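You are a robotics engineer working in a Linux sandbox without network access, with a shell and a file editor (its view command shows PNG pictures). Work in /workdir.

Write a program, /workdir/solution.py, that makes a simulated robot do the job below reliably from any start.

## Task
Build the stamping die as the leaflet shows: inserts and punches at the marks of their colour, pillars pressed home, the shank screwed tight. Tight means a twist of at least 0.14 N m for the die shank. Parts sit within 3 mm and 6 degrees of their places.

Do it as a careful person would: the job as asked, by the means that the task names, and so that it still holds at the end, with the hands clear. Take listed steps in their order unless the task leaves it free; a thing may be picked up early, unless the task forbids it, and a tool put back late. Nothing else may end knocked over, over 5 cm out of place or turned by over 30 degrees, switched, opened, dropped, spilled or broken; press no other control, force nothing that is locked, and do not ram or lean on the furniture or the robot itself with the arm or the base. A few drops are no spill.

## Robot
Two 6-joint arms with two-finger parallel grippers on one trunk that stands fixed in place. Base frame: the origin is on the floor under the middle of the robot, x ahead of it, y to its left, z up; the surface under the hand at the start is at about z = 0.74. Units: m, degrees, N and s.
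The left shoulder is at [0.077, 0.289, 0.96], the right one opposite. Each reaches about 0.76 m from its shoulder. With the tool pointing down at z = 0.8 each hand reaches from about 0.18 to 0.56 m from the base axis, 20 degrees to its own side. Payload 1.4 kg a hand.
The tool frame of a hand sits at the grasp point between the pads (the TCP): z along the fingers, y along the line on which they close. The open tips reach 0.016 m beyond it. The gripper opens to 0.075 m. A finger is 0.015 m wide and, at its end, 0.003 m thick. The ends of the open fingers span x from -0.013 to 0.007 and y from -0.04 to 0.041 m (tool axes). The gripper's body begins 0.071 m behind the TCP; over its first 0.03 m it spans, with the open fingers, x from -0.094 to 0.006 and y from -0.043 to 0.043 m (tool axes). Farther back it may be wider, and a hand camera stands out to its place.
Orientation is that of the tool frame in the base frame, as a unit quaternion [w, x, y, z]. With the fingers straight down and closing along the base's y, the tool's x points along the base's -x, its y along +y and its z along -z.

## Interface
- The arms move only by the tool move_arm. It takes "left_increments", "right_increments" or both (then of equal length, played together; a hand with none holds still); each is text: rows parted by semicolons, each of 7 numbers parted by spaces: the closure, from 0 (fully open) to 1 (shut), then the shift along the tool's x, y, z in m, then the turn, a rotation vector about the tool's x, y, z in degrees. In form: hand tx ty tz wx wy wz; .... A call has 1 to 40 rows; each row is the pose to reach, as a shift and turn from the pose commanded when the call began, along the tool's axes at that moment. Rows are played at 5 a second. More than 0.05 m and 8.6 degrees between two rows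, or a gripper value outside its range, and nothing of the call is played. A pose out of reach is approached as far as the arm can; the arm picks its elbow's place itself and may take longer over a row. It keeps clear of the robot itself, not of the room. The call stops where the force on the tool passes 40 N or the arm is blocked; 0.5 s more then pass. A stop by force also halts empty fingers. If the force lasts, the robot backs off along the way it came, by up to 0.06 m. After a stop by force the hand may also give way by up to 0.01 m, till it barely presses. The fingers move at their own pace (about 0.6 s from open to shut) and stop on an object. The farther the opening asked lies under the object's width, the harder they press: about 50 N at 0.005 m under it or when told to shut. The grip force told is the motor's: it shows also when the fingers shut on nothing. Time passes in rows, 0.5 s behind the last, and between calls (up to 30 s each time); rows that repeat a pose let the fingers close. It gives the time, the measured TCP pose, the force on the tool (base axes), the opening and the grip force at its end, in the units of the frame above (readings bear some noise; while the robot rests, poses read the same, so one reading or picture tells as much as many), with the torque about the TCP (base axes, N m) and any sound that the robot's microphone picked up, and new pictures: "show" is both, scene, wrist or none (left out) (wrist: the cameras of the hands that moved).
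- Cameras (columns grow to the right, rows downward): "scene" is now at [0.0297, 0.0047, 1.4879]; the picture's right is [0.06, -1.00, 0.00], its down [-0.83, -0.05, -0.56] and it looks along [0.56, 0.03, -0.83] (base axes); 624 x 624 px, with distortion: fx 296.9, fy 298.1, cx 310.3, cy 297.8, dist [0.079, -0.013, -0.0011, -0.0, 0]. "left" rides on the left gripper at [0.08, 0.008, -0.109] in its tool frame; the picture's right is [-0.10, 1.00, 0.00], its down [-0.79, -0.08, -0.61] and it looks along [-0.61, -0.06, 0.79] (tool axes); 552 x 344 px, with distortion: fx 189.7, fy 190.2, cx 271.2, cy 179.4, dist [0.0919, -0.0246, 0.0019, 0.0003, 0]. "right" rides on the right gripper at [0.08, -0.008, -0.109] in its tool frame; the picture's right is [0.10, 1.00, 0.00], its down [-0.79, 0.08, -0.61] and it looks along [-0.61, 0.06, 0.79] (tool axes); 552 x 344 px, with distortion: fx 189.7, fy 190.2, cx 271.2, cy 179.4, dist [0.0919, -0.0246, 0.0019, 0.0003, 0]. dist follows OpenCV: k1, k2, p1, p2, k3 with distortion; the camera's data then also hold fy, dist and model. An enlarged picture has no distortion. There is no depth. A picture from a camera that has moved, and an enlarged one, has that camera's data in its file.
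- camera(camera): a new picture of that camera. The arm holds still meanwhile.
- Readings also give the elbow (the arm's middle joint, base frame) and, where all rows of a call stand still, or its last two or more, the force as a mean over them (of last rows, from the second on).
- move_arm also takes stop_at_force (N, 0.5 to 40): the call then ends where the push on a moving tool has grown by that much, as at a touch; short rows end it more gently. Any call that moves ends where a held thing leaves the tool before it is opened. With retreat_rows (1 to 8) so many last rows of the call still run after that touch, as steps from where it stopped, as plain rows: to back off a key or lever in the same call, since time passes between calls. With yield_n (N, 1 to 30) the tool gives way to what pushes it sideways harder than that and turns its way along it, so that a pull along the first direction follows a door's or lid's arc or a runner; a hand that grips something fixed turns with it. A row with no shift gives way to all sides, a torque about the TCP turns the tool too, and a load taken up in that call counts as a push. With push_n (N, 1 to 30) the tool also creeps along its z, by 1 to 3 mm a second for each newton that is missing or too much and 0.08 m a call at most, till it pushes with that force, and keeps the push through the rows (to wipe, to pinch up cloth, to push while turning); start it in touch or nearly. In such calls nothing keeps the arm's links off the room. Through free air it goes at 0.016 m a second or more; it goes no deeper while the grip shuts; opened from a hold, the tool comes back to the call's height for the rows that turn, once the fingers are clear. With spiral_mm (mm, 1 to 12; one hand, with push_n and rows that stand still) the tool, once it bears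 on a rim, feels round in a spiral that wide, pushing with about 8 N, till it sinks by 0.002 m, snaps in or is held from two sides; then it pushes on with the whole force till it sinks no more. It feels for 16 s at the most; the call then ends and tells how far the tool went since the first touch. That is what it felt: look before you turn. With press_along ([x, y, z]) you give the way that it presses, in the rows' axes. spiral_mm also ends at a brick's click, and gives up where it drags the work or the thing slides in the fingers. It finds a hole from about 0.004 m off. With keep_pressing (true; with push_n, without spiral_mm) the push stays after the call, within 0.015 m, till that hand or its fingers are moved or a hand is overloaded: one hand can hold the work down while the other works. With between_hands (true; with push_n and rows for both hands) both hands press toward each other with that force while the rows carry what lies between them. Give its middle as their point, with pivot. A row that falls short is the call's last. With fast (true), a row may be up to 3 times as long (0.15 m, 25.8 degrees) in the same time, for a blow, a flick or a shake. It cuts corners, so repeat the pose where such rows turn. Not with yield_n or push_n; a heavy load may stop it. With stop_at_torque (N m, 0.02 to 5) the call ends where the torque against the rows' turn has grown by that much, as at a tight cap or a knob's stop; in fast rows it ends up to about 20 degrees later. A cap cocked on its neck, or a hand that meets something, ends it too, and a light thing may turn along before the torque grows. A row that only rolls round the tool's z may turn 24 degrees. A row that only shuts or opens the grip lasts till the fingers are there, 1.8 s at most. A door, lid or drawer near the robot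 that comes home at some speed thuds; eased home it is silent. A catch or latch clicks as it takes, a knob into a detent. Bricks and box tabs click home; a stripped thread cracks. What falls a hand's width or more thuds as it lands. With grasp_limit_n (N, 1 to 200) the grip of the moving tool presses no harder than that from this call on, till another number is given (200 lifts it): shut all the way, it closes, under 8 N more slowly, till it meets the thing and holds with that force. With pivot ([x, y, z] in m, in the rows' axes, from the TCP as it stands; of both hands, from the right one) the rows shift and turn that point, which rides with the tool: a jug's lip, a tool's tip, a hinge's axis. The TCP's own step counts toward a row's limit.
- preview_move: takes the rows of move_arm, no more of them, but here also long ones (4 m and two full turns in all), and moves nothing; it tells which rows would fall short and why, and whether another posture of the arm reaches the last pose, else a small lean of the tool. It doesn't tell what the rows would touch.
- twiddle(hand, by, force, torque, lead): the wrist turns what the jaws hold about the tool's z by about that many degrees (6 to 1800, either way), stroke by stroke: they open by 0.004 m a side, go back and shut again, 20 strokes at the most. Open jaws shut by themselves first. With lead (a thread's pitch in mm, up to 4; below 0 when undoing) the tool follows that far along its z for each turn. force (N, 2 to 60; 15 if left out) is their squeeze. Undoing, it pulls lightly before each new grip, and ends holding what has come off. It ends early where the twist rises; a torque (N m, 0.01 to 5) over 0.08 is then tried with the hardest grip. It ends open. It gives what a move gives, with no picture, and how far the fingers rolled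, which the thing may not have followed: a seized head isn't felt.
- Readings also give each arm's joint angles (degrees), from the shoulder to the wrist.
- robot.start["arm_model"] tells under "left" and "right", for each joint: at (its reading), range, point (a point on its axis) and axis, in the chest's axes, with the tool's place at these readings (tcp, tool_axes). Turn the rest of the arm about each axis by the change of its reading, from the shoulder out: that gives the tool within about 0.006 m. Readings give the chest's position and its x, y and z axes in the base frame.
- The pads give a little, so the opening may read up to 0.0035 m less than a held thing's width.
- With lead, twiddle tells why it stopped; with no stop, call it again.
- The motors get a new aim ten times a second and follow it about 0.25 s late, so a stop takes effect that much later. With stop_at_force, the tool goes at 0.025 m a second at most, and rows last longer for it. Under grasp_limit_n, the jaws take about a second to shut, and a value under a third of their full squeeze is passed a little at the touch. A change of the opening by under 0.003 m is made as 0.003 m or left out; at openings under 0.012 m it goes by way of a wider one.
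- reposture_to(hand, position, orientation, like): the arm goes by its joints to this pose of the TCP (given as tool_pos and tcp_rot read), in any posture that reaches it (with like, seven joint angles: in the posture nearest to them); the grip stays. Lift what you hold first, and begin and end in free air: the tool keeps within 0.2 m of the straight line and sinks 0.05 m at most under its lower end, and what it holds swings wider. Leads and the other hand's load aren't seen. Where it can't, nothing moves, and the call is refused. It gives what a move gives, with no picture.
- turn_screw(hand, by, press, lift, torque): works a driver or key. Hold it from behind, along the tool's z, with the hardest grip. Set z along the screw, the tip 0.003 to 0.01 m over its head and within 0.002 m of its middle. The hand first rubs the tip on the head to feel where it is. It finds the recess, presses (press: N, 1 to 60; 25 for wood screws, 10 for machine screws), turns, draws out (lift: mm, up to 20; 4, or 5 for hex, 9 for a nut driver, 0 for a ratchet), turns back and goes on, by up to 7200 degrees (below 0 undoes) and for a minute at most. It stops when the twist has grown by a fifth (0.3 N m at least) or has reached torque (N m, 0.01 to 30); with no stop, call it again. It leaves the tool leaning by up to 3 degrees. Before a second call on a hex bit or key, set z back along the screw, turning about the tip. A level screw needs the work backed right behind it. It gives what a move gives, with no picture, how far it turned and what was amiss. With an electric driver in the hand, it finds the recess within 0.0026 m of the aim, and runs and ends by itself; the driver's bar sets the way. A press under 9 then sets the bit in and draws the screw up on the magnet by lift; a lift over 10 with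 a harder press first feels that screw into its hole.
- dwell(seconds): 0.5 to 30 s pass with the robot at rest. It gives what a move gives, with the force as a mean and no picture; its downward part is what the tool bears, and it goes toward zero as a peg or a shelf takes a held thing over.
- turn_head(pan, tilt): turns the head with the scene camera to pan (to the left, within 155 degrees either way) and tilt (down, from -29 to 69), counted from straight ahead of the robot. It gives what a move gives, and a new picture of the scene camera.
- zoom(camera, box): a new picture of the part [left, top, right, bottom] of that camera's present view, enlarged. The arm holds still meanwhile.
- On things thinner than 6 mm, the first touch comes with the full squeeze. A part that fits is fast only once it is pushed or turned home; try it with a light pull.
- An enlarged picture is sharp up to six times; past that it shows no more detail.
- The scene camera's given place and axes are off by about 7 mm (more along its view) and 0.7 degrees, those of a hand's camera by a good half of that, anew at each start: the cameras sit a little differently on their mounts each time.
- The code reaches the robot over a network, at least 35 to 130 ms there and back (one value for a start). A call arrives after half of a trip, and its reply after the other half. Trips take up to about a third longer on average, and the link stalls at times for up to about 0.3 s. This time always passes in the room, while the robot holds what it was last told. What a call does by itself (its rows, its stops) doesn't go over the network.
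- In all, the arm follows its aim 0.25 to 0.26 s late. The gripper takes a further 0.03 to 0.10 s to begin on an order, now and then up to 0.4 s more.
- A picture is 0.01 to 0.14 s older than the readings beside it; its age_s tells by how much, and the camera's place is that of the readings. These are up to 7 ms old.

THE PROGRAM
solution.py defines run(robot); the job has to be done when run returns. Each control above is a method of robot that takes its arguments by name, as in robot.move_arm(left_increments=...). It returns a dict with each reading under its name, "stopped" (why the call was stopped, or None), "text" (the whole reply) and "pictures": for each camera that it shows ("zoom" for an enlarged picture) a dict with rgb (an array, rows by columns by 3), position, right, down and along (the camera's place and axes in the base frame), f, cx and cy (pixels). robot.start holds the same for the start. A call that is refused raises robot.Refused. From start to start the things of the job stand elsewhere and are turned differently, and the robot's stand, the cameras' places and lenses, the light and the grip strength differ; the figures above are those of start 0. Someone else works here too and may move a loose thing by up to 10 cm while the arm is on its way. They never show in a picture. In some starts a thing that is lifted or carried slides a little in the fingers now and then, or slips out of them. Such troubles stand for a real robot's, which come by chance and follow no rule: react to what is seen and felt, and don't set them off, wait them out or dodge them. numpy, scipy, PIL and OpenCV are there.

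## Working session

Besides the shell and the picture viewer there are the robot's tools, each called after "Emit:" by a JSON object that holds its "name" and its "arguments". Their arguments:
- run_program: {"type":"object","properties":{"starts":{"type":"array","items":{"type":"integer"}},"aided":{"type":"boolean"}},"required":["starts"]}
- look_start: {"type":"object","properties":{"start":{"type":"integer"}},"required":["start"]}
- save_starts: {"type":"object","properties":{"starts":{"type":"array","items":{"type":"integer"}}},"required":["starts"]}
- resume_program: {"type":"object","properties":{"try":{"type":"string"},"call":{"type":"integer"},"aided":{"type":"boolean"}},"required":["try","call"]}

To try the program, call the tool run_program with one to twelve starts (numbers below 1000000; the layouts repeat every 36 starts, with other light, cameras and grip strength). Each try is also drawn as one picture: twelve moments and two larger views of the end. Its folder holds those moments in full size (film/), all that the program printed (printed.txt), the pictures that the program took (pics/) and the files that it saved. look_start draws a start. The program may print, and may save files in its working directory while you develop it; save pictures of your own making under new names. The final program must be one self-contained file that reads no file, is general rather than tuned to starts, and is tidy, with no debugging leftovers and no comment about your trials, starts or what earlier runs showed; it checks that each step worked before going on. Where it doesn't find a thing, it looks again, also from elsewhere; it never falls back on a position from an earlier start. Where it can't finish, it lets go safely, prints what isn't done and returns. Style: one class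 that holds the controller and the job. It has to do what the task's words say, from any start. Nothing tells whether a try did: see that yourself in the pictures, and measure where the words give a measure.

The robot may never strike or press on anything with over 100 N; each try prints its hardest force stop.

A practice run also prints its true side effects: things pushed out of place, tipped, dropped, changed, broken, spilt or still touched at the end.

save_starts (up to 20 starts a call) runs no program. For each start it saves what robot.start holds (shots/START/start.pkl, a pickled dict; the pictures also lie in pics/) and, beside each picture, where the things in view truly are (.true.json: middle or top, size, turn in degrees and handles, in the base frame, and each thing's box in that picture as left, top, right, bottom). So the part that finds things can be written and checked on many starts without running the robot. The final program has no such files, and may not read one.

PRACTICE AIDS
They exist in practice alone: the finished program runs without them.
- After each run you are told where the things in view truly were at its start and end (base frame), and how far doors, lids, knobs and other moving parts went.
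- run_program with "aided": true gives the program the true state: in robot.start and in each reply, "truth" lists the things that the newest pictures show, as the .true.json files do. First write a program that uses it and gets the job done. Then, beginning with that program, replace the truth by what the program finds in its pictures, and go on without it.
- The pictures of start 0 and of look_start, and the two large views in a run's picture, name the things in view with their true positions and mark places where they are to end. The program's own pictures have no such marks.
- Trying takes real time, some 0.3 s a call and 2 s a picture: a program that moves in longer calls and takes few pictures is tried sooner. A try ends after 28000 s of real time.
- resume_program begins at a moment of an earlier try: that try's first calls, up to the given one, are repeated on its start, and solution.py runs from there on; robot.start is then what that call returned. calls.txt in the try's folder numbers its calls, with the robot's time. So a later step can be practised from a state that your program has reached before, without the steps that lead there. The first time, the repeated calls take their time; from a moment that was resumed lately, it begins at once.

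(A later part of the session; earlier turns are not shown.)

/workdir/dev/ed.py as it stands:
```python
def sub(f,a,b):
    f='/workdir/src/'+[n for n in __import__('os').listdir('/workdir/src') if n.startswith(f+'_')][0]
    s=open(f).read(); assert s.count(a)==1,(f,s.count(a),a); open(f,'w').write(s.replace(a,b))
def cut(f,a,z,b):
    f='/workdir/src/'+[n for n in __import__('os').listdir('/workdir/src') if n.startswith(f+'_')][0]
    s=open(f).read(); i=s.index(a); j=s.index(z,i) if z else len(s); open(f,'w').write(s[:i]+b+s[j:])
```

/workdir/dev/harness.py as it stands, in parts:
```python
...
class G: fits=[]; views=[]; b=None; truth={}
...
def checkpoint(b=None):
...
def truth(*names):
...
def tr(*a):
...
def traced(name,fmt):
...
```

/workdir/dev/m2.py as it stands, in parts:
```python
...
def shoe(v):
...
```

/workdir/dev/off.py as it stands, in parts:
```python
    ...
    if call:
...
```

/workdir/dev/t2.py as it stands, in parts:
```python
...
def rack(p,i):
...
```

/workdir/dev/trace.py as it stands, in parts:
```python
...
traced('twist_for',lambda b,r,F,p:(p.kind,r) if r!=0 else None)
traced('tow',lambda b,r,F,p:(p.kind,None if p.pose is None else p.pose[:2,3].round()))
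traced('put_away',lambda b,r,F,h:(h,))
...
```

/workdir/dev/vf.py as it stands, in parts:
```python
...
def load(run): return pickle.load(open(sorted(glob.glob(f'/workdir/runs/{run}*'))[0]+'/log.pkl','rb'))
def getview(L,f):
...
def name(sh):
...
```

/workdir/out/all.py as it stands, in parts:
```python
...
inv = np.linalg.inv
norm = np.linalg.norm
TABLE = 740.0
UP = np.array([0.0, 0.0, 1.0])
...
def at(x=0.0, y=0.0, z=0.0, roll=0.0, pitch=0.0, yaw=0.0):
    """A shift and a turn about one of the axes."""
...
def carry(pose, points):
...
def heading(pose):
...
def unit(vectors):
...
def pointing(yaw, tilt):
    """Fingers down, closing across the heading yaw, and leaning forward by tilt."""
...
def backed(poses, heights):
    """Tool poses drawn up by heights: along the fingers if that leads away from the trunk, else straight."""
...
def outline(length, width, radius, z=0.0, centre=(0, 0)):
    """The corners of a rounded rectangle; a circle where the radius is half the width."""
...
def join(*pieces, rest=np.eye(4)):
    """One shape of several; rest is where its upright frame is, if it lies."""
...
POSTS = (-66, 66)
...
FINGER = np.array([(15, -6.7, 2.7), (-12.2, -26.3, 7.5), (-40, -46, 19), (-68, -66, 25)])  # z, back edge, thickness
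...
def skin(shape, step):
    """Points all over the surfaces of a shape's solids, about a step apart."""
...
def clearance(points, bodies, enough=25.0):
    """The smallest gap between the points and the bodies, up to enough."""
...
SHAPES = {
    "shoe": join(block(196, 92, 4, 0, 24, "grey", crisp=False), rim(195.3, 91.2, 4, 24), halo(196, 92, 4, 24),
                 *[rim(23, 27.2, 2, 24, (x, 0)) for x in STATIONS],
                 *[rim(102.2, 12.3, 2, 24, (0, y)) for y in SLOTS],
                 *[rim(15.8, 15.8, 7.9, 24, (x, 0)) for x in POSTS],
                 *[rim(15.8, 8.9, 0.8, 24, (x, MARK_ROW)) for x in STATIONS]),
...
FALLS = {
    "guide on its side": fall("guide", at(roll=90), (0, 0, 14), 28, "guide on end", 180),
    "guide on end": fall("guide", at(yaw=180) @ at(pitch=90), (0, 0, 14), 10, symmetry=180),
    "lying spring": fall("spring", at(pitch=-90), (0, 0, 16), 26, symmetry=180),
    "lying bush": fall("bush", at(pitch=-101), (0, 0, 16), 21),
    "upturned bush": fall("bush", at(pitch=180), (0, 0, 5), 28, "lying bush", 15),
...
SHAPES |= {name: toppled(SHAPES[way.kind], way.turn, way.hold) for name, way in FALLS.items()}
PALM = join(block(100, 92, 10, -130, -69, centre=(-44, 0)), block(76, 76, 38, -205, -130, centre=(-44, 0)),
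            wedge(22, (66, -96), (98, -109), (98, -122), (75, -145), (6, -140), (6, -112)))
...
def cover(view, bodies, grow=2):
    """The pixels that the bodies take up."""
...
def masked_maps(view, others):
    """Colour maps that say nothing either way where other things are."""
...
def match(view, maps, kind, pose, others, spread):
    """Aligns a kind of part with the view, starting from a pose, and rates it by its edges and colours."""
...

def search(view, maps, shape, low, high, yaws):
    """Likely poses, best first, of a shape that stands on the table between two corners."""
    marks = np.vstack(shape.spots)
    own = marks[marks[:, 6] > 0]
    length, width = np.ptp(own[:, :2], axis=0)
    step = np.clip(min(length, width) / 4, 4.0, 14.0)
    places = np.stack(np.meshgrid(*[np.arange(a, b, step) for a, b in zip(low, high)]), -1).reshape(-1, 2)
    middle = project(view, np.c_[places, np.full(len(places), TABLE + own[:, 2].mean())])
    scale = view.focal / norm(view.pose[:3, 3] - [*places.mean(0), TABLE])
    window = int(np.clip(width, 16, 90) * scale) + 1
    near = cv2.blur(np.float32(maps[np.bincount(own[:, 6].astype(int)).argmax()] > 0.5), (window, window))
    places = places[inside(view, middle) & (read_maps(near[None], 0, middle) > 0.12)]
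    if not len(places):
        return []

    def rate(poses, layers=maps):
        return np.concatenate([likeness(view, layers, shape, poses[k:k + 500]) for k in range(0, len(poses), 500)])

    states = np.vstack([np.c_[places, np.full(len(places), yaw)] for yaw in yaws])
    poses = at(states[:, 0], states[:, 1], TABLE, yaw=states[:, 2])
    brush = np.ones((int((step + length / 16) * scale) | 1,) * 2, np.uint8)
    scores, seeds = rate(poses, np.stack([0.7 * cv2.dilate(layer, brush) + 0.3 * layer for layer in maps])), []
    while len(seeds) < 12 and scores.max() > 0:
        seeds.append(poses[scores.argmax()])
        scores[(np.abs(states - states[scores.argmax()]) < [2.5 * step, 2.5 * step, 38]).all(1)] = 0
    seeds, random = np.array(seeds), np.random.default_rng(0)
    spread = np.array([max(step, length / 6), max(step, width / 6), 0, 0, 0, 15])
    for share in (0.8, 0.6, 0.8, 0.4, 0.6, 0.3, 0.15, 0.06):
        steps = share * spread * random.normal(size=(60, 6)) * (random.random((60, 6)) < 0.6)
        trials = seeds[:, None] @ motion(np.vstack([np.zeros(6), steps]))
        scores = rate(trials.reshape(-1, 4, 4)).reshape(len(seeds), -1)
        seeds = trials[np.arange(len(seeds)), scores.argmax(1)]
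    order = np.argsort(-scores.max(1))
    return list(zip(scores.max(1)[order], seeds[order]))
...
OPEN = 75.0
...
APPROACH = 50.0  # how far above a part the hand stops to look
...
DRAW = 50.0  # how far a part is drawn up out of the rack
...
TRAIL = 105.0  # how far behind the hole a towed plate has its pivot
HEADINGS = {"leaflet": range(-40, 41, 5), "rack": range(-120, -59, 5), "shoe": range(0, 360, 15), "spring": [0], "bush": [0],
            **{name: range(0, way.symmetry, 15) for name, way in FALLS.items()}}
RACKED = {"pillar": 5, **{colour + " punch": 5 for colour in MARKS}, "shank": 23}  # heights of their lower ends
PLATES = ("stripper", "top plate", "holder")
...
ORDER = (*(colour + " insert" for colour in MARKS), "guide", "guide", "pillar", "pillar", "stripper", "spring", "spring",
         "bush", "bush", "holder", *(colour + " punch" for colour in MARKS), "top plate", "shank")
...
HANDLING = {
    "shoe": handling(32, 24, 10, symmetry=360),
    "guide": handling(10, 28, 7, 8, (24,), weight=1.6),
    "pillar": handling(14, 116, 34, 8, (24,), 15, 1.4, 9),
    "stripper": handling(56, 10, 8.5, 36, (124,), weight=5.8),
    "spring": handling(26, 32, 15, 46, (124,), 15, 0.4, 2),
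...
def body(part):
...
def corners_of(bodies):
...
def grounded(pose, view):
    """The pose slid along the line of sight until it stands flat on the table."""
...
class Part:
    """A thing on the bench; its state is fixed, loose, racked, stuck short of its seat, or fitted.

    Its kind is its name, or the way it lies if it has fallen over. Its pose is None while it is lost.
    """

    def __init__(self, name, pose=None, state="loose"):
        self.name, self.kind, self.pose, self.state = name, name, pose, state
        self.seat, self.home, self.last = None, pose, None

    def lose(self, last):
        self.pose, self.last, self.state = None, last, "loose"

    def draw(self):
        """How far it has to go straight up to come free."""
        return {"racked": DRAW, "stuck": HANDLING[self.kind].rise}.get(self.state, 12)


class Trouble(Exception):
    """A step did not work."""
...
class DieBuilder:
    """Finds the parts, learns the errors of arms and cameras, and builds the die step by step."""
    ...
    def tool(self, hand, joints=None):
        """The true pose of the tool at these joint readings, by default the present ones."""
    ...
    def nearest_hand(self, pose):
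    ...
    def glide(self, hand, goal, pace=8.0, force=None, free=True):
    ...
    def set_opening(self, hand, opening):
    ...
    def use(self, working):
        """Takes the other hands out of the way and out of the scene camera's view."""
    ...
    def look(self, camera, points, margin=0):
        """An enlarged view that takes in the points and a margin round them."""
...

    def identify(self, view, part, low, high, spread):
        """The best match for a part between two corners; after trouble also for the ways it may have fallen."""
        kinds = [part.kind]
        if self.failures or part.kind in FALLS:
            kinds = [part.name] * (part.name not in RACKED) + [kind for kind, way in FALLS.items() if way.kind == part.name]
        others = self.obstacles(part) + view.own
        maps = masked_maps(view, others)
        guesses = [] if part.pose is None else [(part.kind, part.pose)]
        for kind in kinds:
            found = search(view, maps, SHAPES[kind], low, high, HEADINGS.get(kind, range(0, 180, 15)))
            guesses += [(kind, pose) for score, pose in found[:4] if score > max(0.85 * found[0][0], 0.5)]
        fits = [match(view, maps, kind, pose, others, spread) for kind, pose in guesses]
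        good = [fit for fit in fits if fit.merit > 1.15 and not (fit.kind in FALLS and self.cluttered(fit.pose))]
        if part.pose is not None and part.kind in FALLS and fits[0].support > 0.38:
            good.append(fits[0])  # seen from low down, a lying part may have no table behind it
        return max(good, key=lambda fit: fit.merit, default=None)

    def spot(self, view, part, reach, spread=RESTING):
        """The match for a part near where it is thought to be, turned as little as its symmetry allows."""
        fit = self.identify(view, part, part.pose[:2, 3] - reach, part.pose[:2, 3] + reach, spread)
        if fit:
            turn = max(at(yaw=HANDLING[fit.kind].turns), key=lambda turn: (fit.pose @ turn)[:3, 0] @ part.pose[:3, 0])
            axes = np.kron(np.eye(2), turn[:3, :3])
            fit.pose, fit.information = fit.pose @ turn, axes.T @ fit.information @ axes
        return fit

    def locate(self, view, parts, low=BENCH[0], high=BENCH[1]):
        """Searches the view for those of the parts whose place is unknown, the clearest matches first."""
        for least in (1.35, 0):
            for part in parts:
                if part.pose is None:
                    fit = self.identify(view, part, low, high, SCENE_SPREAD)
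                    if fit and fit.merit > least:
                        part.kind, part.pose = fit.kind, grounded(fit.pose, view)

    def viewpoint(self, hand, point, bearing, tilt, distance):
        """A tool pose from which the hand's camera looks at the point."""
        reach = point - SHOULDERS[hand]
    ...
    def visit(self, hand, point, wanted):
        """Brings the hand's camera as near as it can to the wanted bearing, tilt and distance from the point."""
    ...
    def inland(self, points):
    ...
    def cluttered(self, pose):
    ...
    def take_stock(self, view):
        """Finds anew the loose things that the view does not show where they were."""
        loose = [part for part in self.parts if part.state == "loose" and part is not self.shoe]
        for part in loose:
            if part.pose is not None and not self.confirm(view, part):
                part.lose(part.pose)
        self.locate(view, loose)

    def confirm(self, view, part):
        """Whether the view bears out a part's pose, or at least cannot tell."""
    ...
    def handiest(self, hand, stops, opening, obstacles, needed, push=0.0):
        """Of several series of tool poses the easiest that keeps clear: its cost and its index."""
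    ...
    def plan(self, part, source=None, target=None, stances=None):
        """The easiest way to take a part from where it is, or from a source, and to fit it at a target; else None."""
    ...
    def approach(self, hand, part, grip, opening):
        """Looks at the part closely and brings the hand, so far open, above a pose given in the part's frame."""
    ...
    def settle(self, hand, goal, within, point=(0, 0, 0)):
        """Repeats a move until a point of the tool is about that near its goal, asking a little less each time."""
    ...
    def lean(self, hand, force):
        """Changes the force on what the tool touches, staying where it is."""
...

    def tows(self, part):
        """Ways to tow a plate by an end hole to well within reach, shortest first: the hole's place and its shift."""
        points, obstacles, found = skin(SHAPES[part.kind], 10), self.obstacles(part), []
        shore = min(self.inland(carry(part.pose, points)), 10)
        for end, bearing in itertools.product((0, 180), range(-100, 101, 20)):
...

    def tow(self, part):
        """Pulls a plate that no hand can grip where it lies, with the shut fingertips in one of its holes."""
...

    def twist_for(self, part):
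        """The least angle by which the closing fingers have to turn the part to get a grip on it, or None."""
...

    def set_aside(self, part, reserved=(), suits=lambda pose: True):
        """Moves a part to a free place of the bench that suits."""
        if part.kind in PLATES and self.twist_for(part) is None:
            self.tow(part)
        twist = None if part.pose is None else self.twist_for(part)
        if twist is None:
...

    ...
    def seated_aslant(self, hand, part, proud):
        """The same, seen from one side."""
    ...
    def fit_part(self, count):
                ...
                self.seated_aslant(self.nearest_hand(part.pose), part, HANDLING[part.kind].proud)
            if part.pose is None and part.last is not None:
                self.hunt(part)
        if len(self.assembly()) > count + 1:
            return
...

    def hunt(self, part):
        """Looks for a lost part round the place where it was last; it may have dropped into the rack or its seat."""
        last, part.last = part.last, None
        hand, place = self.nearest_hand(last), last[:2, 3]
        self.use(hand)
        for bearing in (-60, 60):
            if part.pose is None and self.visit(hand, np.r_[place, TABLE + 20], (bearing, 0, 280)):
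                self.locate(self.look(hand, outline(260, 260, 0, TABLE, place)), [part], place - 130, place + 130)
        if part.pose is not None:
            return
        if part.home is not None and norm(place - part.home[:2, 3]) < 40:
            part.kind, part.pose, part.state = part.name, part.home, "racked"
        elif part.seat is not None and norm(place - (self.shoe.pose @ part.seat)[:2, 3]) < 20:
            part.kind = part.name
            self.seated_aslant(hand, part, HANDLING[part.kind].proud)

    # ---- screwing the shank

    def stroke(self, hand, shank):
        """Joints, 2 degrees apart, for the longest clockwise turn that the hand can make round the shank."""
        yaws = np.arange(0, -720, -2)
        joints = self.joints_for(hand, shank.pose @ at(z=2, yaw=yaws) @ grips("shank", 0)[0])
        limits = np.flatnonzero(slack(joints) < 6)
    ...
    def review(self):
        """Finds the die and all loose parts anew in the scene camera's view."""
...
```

```bash
cd /workdir/dev; cp -r ../src ../out/src_ctx10b; cat > e4.py <<'E'
from ed import *
# search at any level, more seeds
sub('c','''def search(view, maps, shape, low, high, yaws):
    """Likely poses, best first, of a shape that stands on the table between two corners."""
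    marks = np.vstack(shape.spots)
''','''def main_colour(kind):
    colours = np.vstack(SHAPES[kind].spots)[:, 6].astype(int)
    return np.bincount(colours[colours > 0]).argmax()


def search(view, maps, kind, low, high, level=TABLE):
    """Likely poses, best first, of a kind of part that stands at a level between two corners."""
    shape = SHAPES[kind]
    marks = np.vstack(shape.spots)
''')
sub('c','np.full(len(places), TABLE + own[:, 2].mean())','np.full(len(places), level + own[:, 2].mean())')
sub('c','[*places.mean(0), TABLE])','[*places.mean(0), level])')
sub('c','maps[np.bincount(own[:, 6].astype(int)).argmax()]','maps[main_colour(kind)]')
sub('c','for yaw in yaws])\n    poses = at(states[:, 0], states[:, 1], TABLE, yaw','for yaw in HEADINGS.get(kind, range(0, 180, 15))])\n    poses = at(states[:, 0], states[:, 1], level, yaw')
sub('c','''    while len(seeds) < 12 and scores.max() > 0:
        seeds.append(poses[scores.argmax()])
        scores[(np.abs(states - states[scores.argmax()]) < [2.5 * step, 2.5 * step, 38]).all(1)] = 0
''','''    apart, least = max(2.5 * step, length / 4), 0.7 * scores.max()
    while len(seeds) < 30 and scores.max() > least:
        seeds.append(poses[scores.argmax()])
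        scores[(np.abs(states - states[scores.argmax()]) < [apart, apart, 38]).all(1)] = 0
''')
H='''HEADINGS = {"leaflet": range(-40, 41, 5), "rack": range(-120, -59, 5), "shoe": range(0, 360, 15), "spring": [0], "bush": [0],
            **{name: range(0, way.symmetry, 15) for name, way in FALLS.items()}}
'''
sub('d',H,'')
sub('b','PALM = join(',H+'PALM = join(')
cut('e','    def identify(','    def spot(','''    def identify(self, view, part, low, high, spread):
        """The best match for a part between two corners; after trouble also for the ways it may have fallen."""
        others = self.obstacles(part) + view.own
        maps = masked_maps(view, others)
        guesses = [] if part.pose is None else [(part.kind, part.pose)]
        for kind in part.kinds() if self.failures or part.kind in FALLS else [part.kind]:
            found = search(view, maps, kind, low, high)
            guesses += [(kind, pose) for score, pose in found[:4] if score > max(0.85 * found[0][0], 0.5)]
        fits = [match(view, maps, kind, pose, others, spread) for kind, pose in guesses]
        good = [fit for fit in fits if fit.merit > 1.15 and not (fit.kind in FALLS and self.cluttered(fit.pose))
                and not (part.last is not None and self.gap(part, fit.kind, grounded(fit.pose, view)) < -3)]
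        if part.pose is not None and part.kind in FALLS and fits[0].support > 0.38:
            good.append(fits[0])  # seen from low down, a lying part may have no table behind it
        return max(good, key=lambda fit: fit.merit, default=None)

    def gap(self, part, kind, pose):
        """How far the part, lying so, would be from the other things; negative if it would be in one."""
        return clearance(carry(pose, skin(SHAPES[kind], 5)), self.obstacles(part))

    def propped_fits(self, view, part, place):
        """Matches for a part that lies on other things near a place, or leans on them."""
        known, long = self.obstacles(), part.name in (*PLATES, "guide", "pillar")
        twins = [body(other) for other in self.parts if other.name == part.name and other.pose is not None]
        tops = [corners_of([body(other)])[:, 2].max() for other in self.parts
                if other.pose is not None and other.name in (*PLATES, "shoe", "rack", "guide", *["pillar"] * (part.name in PLATES))
                and clearance(np.c_[np.tile(place, (30, 1)), TABLE + np.arange(0, 150, 5)], [body(other)], 70) < 70]
        covered = cover(view, known)
        for kind in part.kinds():
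            maps = masked_maps(view, twins + view.own)
            maps[0, covered] = np.maximum(maps[0], 1 - 0.8 * maps[main_colour(kind)])[covered]
            for level in set(np.round(tops)) | ({TABLE + 8} if long else set()):
                for _, pose in search(view, maps, kind, place - 100, place + 100, level)[:3]:
                    fit = match(view, maps, kind, pose, known + view.own, (4, 4, 7, 6, 7, 4) if long else (3, 3, 2, 8, 8, 5))
                    if -4 < self.gap(part, kind, fit.pose) < (25 if long else 5):
                        yield fit

''')
sub('d','''    def draw(self):
        """How far it has to go straight up to come free."""
        return {"racked": DRAW, "stuck": HANDLING[self.kind].rise}.get(self.state, 12)
''','''    def kinds(self):
        """The ways it can lie about."""
        return [self.name] * (self.name not in RACKED) + [kind for kind, way in FALLS.items() if way.kind == self.name]

    def draw(self):
        """How far it has to go straight up to come free."""
        return {"racked": DRAW, "stuck": HANDLING[self.kind].rise, "propped": 25}.get(self.state, 12)
''')
sub('d','''its state is fixed, loose, racked, stuck short of its seat, or fitted.''','''its state is fixed, loose, propped on other things, racked, stuck short of its seat, or fitted.''')
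sub('e','''        loose = [part for part in self.parts if part.state == "loose" and part is not self.shoe]
        for part in loose:
            if part.pose is not None and not self.confirm(view, part):
''','''        loose = [part for part in self.parts if part.state in ("loose", "propped") and part is not self.shoe]
        for part in loose:
            if part.state == "propped" or part.pose is not None and not self.confirm(view, part):
''')
cut('g','    def hunt(','    # ---- screwing','''    def hunt(self, part):
        """Looks for a lost part round the place where it was last: on the bench, at its seat, on things, in the rack."""
        hand, place, views = self.nearest_hand(part.last), part.last[:2, 3], []
        self.use(hand)
        for bearing in np.array([-50, 50]) + self.random.uniform(-30, 30):
            if part.pose is None and self.visit(hand, np.r_[place, TABLE + 20], (bearing, 0, 280)):
                views.append(self.look(hand, outline(260, 260, 0, TABLE, place)))
                self.locate(views[-1], [part], place - 130, place + 130)
        if part.pose is not None:
            return
        fits = [fit for view in views for fit in self.propped_fits(view, part, place) if fit.merit > 1.3]
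        if part.seat is not None and norm(place - (self.shoe.pose @ part.seat)[:2, 3]) < 20:
            part.kind = part.name
            if self.seated_aslant(hand, part, HANDLING[part.kind].proud) and not fits:
                return
        if fits:
            best = max(fits, key=lambda fit: fit.merit)
            part.kind, part.pose, part.state = best.kind, best.pose @ at(z=1.5), "propped"
        elif part.home is not None and norm(place - part.home[:2, 3]) < 40:
            part.kind, part.pose, part.state = part.name, part.home, "racked"

''')
sub('g','''            if part.pose is None and part.last is not None:
                self.hunt(part)
''','''            if part.pose is None and part.last is not None and (self.failures or part.name == ORDER[count]):
                self.hunt(part)
            if part.state == "propped":
                self.set_aside(part)
''')
cut('f','    def tows(','    def twist_for(','''    def shoves(self, part):
        """Ways to move a part with a fingertip: a plate towed by an end hole, anything else pushed from behind.

        Each has the tip's place in the part's frame, its direction, and the part's poses on the way, a STRIDE apart.
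        """
        lengths = STRIDE * np.arange(1, 20)
        if part.kind in PLATES:
            for end, bearing in itertools.product((0, 180), range(-100, 101, 20)):
                hole = at(yaw=end) @ at(POSTS[1])
                towed = [part.pose @ hole]
                way = at(yaw=heading(towed[0]) + bearing)[:3, 0]
                for length in lengths:
                    drawbar = TRAIL * towed[-1][:3, 0] + STRIDE * way
                    towed.append(at(*(towed[0][:3, 3] + length * way), yaw=np.degrees(np.arctan2(drawbar[1], drawbar[0]))))
                yield hole[:3, 3] + (HANDLING[part.kind].height - 4) * UP, way, np.array(towed[1:]) @ at(POSTS[0])
            return
        shape = SHAPES[part.kind], at()
        middle = (corners_of([shape]).min(0) + corners_of([shape]).max(0)) / 2
        for back in at(yaw=np.arange(0, 360, 30))[:, :3, 0]:
            tip = next(tip for tip in middle + np.arange(0, 200, 2)[:, None] * back if clearance(tip, [shape]) > 10)
            way = unit(-part.pose[:3, :3] @ back * [1, 1, 0])
            yield np.r_[tip[:2], 4], way, at(*((lengths[:, None] - 6) * way).T) @ part.pose

    def plan_shove(self, hand, part):
        """The shortest shove to where the part can be gripped: the tool in the part's frame, its shift, the part's end."""
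        points, obstacles, options = skin(SHAPES[part.kind], 10), self.obstacles(part), []
        shore, gap = min(self.inland(carry(part.pose, points)), 10), min(self.gap(part, part.kind, part.pose) - 1, 5)
        for tip, way, poses in self.shoves(part):
            clear = itertools.takewhile(lambda cloud: clearance(cloud, obstacles) > gap and self.inland(cloud) >= shore,
                                        carry(poses, points))
            options += [(count, tip, way, poses) for count in range(3, len(list(clear)) + 1, 2)]
        yaws, tilts = np.array(list(itertools.product(range(0, 360, 15), range(-10, 56, 5)))).T
        for count, tip, way, poses in sorted(options, key=lambda option: option[0]):
            if self.plan(part, poses[count - 1]) and self.plan(part, poses[count - 3]):
                hooks, shift = at(*tip) @ pointing(yaws, tilts) @ at(1.5, 0, -FINGER[0, 0]), count * STRIDE * way
                starts = part.pose @ hooks
                stops = np.stack([starts, backed(starts, APPROACH), at(*shift / 2) @ starts, at(*shift) @ starts], 1)
                _, best = self.handiest(hand, stops, 0, obstacles, 2.5, 4)
                if best is not None:
                    return hooks[best], shift, poses[count - 1]
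        raise Trouble(f"the {part.name} cannot be reached")

    def shove(self, part):
        """Moves a part that no hand can grip where it lies, with the shut fingertips."""
        hand = self.nearest_hand(part.pose)
        hook, shift, end = self.plan_shove(hand, part)
        self.approach(hand, part, hook, 0)
        goal, push = part.pose @ hook, 3.0 * (part.kind in PLATES)
        self.glide(hand, at(z=12) @ goal)
        self.settle(hand, at(z=12) @ goal, 1.3)
        self.glide(hand, goal, 4, -0.7 * push * UP, False)
        self.lean(hand, push * (unit(shift) - UP))
        self.glide(hand, at(*shift) @ goal, 5, free=False)
        self.lean(hand, np.zeros(3))
        self.glide(hand, at(z=30) @ self.tool(hand), 5)
        part.pose = end
        self.review()

''')
sub('f','''        if part.kind in PLATES and self.twist_for(part) is None:
            self.tow(part)
''','''        if self.twist_for(part) is None:
            self.shove(part)
''')
sub('d','TRAIL = ','STRIDE = 10.0\nTRAIL = ')
E
python3 e4.py; python3 lib.py
sed -i "s/^traced('tow',/traced('shove',/" trace.py; sed -i 's/|tow |/|shove |hunt |DROP|/' sm
cat >> trace.py <<'E'
# ---- injected drops (dev only): G.drops = {name: where}; where in 'on' (over another thing), 'edge', 'any'
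G.drops={}; G.rng=np.random.default_rng(int(time.time()*1000)%2**31)
_follow=DieBuilder.follow
def _dropping(b,hand,path,force=None,free=True):
    arm=b.arms[hand]; p=arm.held
    if p and p.name in G.drops and sys._getframe(1).f_code.co_name=='travel' and not b.failures and len(path)>3:
        P=b.tool(hand,path)@arm.grip; obs=b.obstacles(); pts=skin(SHAPES[p.kind],8)
        def gap(pose):
            c=carry(pose,pts); c[:,2]=TABLE+5
            return clearance(c,obs,30)
        g=np.array([gap(q) for q in P]); g[norm(P[:,:2,3]-P[0,:2,3],axis=1)<10]=30
        want=G.drops[p.name]; ok=np.flatnonzero(g<{'on':-2,'edge':12,'any':31}[want])
        if want=='edge': ok=ok[g[ok]>-2]
        if len(ok):
            k=G.rng.choice(ok); del G.drops[p.name]
            _follow(b,hand,path[:k+1],force,free); b.set_opening(hand,min(arm.span+14,OPEN)); b.set_opening(hand,0)
            tr('DROP',p.name,want,P[k,:3,3].round(),'die',carry(inv(b.shoe.pose),P[k:k+1,:3,3])[0].round()); G.dropped=p.name
            raise Trouble('injected drop')
    return _follow(b,hand,path,force,free)
DieBuilder.follow=_dropping
def _true(name):
    key={'red':'pilot','yellow':'slot','blue':'form','grey':'parting'}; w=name.split(); w[0]=key.get(w[0],w[0]); name={'holder':'punch plate'}.get(name,' '.join(w))
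    return [(np.round(np.array(t['centre'])*1000),t['tilt'],t['n']) for k,T in G.truth.items() if name in k for t in T]
traced('hunt',lambda b,r,F,p:(p.kind,p.state,None if p.pose is None else p.pose[:3,3].round(),len(F),'true',_true(p.name)))
_hunt=DieBuilder.hunt
def _h(b,p): checkpoint(); return _hunt(b,p)
DieBuilder.hunt=_h
E
sed -i "/^traced('hunt',lambda b,r,F,p:(p.kind,p.state,None if p.pose is None else p.pose\[:3,3\].round()))$/d" trace.py
cat > tv.py <<'E'
"""offline: redo the first overlook's locate on logged panoramas"""
from vf import *
import off, harness, lib
lib.align=harness._align
for run in sys.argv[1:]:
    L=load(run); f=L['fits'][0]; v=getview(L,f); v.own=f['others']; d=sorted(glob.glob(f'/workdir/runs/{run}*'))[0]
    st=min(int(s.split('_')[-1][:-4]) for s in glob.glob(d+'/state_*')); b=off.load(d.split('/')[-1],st)
    old={id(p):p.pose for p in b.parts}; b.parts=[p for p in b.parts if p.state!='racked']; b.clutter=None; b.failures=0
    for p in b.parts: p.pose=None
    t=time.time(); b.locate(v,b.parts)
    print(run,round(time.time()-t),'missing',[p.kind for p in b.parts if p.pose is None],'far',[(p.kind,p.pose[:2,3].round()) for p in b.parts if p.pose is not None and min(norm(q[:2,3]-p.pose[:2,3]) for q in old.values() if q is not None)>25])
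E
python3 tv.py 047_start49 047_start38 047_start53 047_start45 045_start17
```

```text
047_start49 6 missing [] far []
047_start38 6 missing ['yellow insert'] far []
047_start53 7 missing [] far []
047_start45 7 missing [] far []
045_start17 8 missing [] far []
```

```bash
cd /workdir; ls; ls dev src; wc -l src/*; cat dev/cfg.py; cat dev/trace.py; cat dev/harness.py
```

```text
dev
lay.py
out
pics
runs
shots
solution.py
src
start0
dev:
__pycache__
c1.py
c2.py
cal0.py
cfg.py
dbg.py
dz.py
e1.py
e2.py
e3.py
e4.py
ed.py
ex.py
f1.py
fall.py
fe.py
g1.py
ge.py
harness.py
k1.py
kin.py
lib.py
m1.py
m2.py
m3.py
mont.py
off.py
pe.py
pe2.py
reach.py
s1.py
s10.py
s11.py
s12.py
s2.py
s3.py
s4.py
s5.py
s6.py
s7.py
s8.py
s9.py
sc.py
sl.py
sm
sv.py
t1.py
t2.py
t3.py
t4.py
t5.py
t6.py
t7.py
t8.py
t9.py
tf
tg
tools.py
trace.py
tt
tune.py
tv.py
vf.py
vz.py
wrapper.py
wt.py

src:
a_geometry.py
b_shapes.py
c_vision.py
d_robot.py
e_look.py
f_handle.py
g_job.py
h_run.py
   121 src/a_geometry.py
   252 src/b_shapes.py
   244 src/c_vision.py
   371 src/d_robot.py
   292 src/e_look.py
   370 src/f_handle.py
   270 src/g_job.py
    63 src/h_run.py
  1983 total
def main(b):
    b.build()
def _g(b,r,F,h,goal,pace=8,force=None,free=True): return (' ',b.miss(h,goal).round(1),'' if free else 'C',round(b.tool(h)[2,3]-740,1))
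traced('glide',_g)
traced('lean',lambda b,r,F,h,f:(f,b.tool(h)[:3,3].round(1),b.reading[h+'_contact_force']))
traced('take',lambda b,r,F,p,**k:r and (p.kind,r.hand,'cost',r.cost,'tilt',round(np.degrees(np.arccos(-r.grip[2,2]))),'open',r.opening))
traced('find_closely',lambda b,r,F,h,p:(p.kind,p.pose[:3,3].round(1),[round(f['support'],2) for f in F]))
traced('landing',lambda b,r,F,h,*a,**k:(b.arms[h].held.kind,(r@b.arms[h].grip)[:3,3].round(),b.joints_for(h,r).round()))
traced('turn_over',lambda b,r,F,p:(p.kind,r))
traced('check_ground',lambda *a:None)
traced('grasp',lambda b,r,F,p,pl:(p.kind,'w',b.width(pl.hand)))
traced('see_grip',lambda b,r,F,*a,**k:fs(F))
traced('travel',lambda b,r,F,h,g:(' ',b.miss(h,g).round(1),''))
traced('see_die',lambda b,r,F,*a,**k:fs(F))
traced('enter',lambda b,r,F,h,g,ht:(b.arms[h].held.kind,h,None if r is None else (inv(g)@r)[:3,3].round(1)))
traced('seated',lambda b,r,F,h,p,pr:(p.kind,r,*fs(F[1:])))
traced('shoe_way',lambda b,r,F:(b.shoe.pose[:2,3].round(),r.target[:2,3].round(),r.cost,[p.kind for p in r.blocking]))
traced('twist_for',lambda b,r,F,p:(p.kind,r) if r!=0 else None)
traced('shove',lambda b,r,F,p:(p.kind,None if p.pose is None else p.pose[:2,3].round()))
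traced('put_away',lambda b,r,F,h:(h,))
for _n in('play','mount','set_aside'): traced(_n,lambda *a,**k:None)
def _press(b,r,F,h,g):
    arm=b.arms[h]; p=arm.held; o=[p.kind,r,repr(b.heard),-arm.force[2],b.miss(h,g,arm.grip[:3,3]).round(1)]
    if G.diag:
        sh=SHAPES[p.kind]; v=b.look_at_die(h,(sh,b.tool(h)@arm.grip)); T=b.tool(h,v.source)
        f=_align(v,[body(q) for q in b.assembly()],[(sh,T@arm.grip)]+v.own,b.shoe.pose@at(z=40),(2.5,2.5,2.5,.6,.6,.5))
        seat=f.move@b.shoe.pose@p.seat; ah=unit(T[:3,0]*[1,1,0]); e=(T@arm.grip-seat)[:3,3]
        o+=['DIAG',h,np.array([e@ah,e@np.cross(UP,ah),e[2]]).round(1),'rot',vector_of(inv(seat)@T@arm.grip)[3:].round(1),round(f.support,2)]
    return o
G.diag=True
traced('press',_press)
traced('read_marks',lambda b,r,F,v:(r,b.stations))
traced('overlook',lambda b,r,F:([p.kind for p in b.parts if p.pose is None],[p.kind for p in b.parts if p.state=='racked']))
traced('review',lambda b,r,F:([p.kind for p in b.parts if p.pose is None],[(p.kind,p.pose[:2,3].round()) for p in b.parts if p.pose is not None and p.kind in FALLS],*fs(F[:1]),len(F)))
traced('seek',lambda b,r,F,ps:([p.kind for p in ps if p.pose is None],len(F)))
traced('turn_shank',lambda b,r,F,h,s,p,l:(len(p),np.round(l[-14:],2)))
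traced('free_hands',lambda b,r,F:())
traced('regain',lambda b,r,F,h:(h,b.arms[h].lost))
_att=DieBuilder.attempt
def _attempt(b,step,*a):
    r=_att(b,step,*a); tr('== STEP',step.__name__,*a,r,'fail',b.failures); checkpoint(); return r
DieBuilder.attempt=_attempt
for _n in ('fit_part','survey','bring_shoe','tighten','free_hands','review'):
    def _w(f):
        def g(b,*a,**k):
            try: return f(b,*a,**k)
            except ValueError as e:
                if not hasattr(e,'told'): e.told=1; traceback.print_exc(file=sys.stdout)
                raise
        g.__name__=_n; return g
    setattr(DieBuilder,_n,_w(getattr(DieBuilder,_n)))
G.diag=False
# ---- injected drops (dev only): G.drops = {name: where}; where in 'on' (over another thing), 'edge', 'any'
G.drops={}; G.rng=np.random.default_rng(int(time.time()*1000)%2**31)
_follow=DieBuilder.follow
def _dropping(b,hand,path,force=None,free=True):
    arm=b.arms[hand]; p=arm.held
    if p and p.name in G.drops and sys._getframe(1).f_code.co_name=='travel' and not b.failures and len(path)>3:
        P=b.tool(hand,path)@arm.grip; obs=b.obstacles(); pts=skin(SHAPES[p.kind],8)
        def gap(pose):
            c=carry(pose,pts); c[:,2]=TABLE+5
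            return clearance(c,obs,30)
        g=np.array([gap(q) for q in P]); g[norm(P[:,:2,3]-P[0,:2,3],axis=1)<10]=30
        want=G.drops[p.name]; ok=np.flatnonzero(g<{'on':-2,'edge':12,'any':31}[want])
        if want=='edge': ok=ok[g[ok]>-2]
        if len(ok):
            k=G.rng.choice(ok); del G.drops[p.name]
            _follow(b,hand,path[:k+1],force,free); b.set_opening(hand,min(arm.span+14,OPEN)); b.set_opening(hand,0)
            tr('DROP',p.name,want,P[k,:3,3].round(),'die',carry(inv(b.shoe.pose),P[k:k+1,:3,3])[0].round()); G.dropped=p.name
            raise Trouble('injected drop')
    return _follow(b,hand,path,force,free)
DieBuilder.follow=_dropping
def _true(name):
    key={'red':'pilot','yellow':'slot','blue':'form','grey':'parting'}; w=name.split(); w[0]=key.get(w[0],w[0]); name={'holder':'punch plate'}.get(name,' '.join(w))
    return [(np.round(np.array(t['centre'])*1000),t['tilt'],t['n']) for k,T in G.truth.items() if name in k for t in T]
traced('hunt',lambda b,r,F,p:(p.kind,p.state,None if p.pose is None else p.pose[:3,3].round(),len(F),'true',_true(p.name)))
_hunt=DieBuilder.hunt
def _h(b,p): checkpoint(); return _hunt(b,p)
DieBuilder.hunt=_h
"""dev wrapper: logs replies and fits, pickles the state at checkpoints, resumes from one."""
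import sys,os,pickle,time,traceback,importlib
sys.path.insert(0,'/workdir/dev')
import lib
from lib import *
class Spy:
    def __init__(s,robot,n=0): s._r=robot; s.start=robot.start; s.Refused=robot.Refused; s.n=n; s.log=[]
    def __getattr__(s,name):
        f=getattr(s._r,name)
        def call(**k):
            s.n+=1; r=f(**k)
            d={a:b for a,b in r.items() if a not in('pictures','truth')}; d.update(n=s.n,call=name,args=k,aims={h:a.aim.copy() for h,a in G.b.arms.items()})
            s.log.append(d)
            if r.get('truth'):
                for t in (r['truth']['things'] if isinstance(r['truth'],dict) else r['truth']): G.truth.setdefault(t['name'],[]); G.truth[t['name']]=[u for u in G.truth[t['name']] if u['n']==s.n]+[dict(t,n=s.n)]
            X=[l for l in r['text'].split('\n') if not l.startswith(('left_','right_','time','chest','head','left joints','right joints'))]
            if X and name not in('zoom','turn_head'): tr('TEXT',name,' | '.join(X)[:400])
            return r
        return call
class G: fits=[]; views=[]; b=None; truth={}
_align=lib.align
def align(view,bodies,others,pivot,spread):
    r=_align(view,bodies,others,pivot,spread)
    if not hasattr(view,'no'):
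        view.no=len(G.views); G.views.append(dict(jpg=cv2.imencode('.jpg',view.rgb[:,:,::-1],[1,97])[1],focal=view.focal,centre=view.centre,camera=view.camera,source=view.source,call=G.b.robot.n))
    G.fits.append(dict(view=view.no,pose=view.pose.copy(),bodies=bodies,others=others,pivot=pivot,spread=spread,move=r.move,support=r.support,by=sys._getframe(1).f_code.co_name))
    return r
lib.align=align
def say(*a):
    print(f'[{G.b.robot.n} t{G.b.reading["time_s"]:.0f} f{len(G.fits)}]',*[np.round(x,2) if isinstance(x,(float,np.floating)) else x for x in a],flush=True)
lib.say=say; lib.G=G
def checkpoint(b=None):
    b=G.b; pickle.dump({k:v for k,v in vars(b).items() if k!='robot'},open(f'state_{b.robot.n}.pkl','wb'))
lib.checkpoint=checkpoint
def truth(*names):
    sh=G.truth['die shoe'][-1]; S=at(*np.array(sh['centre'][:2])*1000,740,yaw=sh['yaw'])
    for k,T in G.truth.items():
        for t in T:
            if any(n in k for n in names): say('TRUE',k,'n',t['n'],carry(inv(S),[np.array(t['centre'])*1000])[0].round(1),'size',np.array(t['size'])*1000,'z',np.array(t['foot_top_z'])*1000-740,'yaw',t['yaw']-sh['yaw'],'tilt',t['tilt'],{a:b for a,b in t.items() if a not in('name','centre','size','yaw','tilt','foot_top_z','box','n')})
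lib.truth=truth
TR=None
def tr(*a):
    TR.write(f'[{G.b.robot.n} t{G.b.reading["time_s"]:.0f} f{len(G.fits)}] '+' '.join(str(np.round(x,2) if isinstance(x,(float,np.floating)) else x) for x in a)+'\n'); TR.flush()
def traced(name,fmt):
    if not hasattr(DieBuilder,name): return
    f=getattr(DieBuilder,name)
    def g(self,*a,**k):
        n=len(G.fits)
        try: r=f(self,*a,**k)
        except Trouble as e:
            if not hasattr(e,'told'): e.told=1; tr('!!',name,e)
            raise
        try:
            o=fmt(self,r,G.fits[n:],*a,**k)
            if o is not None: tr(name,*o)
        except Exception as e: tr(name,'fmt',repr(e))
        return r
    setattr(DieBuilder,name,g)
def fs(F): return [f"{vector_of(inv(f['pivot'])@f['move']@f['pivot']).round(1)} s{f['support']:.2f}" for f in F]
exec(open('/workdir/dev/trace.py').read())
def run(robot):
    global TR
    TR=open('trace.txt','w')
    cfg={}; exec(open('/workdir/dev/cfg.py').read(),vars(lib),cfg); t0=time.time()
    state=cfg.get('STATE')
    spy=Spy(robot,int(state.split('_')[-1][:-4]) if state else 0)
    if state:
        b=DieBuilder.__new__(DieBuilder); vars(b).update(pickle.load(open('/workdir/runs/'+state,'rb'))); b.robot=spy
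    if state:
        for p in b.parts:
            if not hasattr(p,'name'): p.name=p.kind; p.last=None; p.home=p.pose if p.state=='racked' else None
        for a in b.arms.values():
            if not hasattr(a,'span'): a.span=a.held and HANDLING[a.held.kind].width
    else: b=DieBuilder(spy)
    G.b=b
    try: cfg['main'](b)
    except BaseException: traceback.print_exc(file=sys.stdout)
    finally:
        checkpoint(); pickle.dump(dict(log=spy.log,fits=G.fits,views=G.views),open('log.pkl','wb')); say('real',round(time.time()-t0),'cpu',round(time.process_time()))
```

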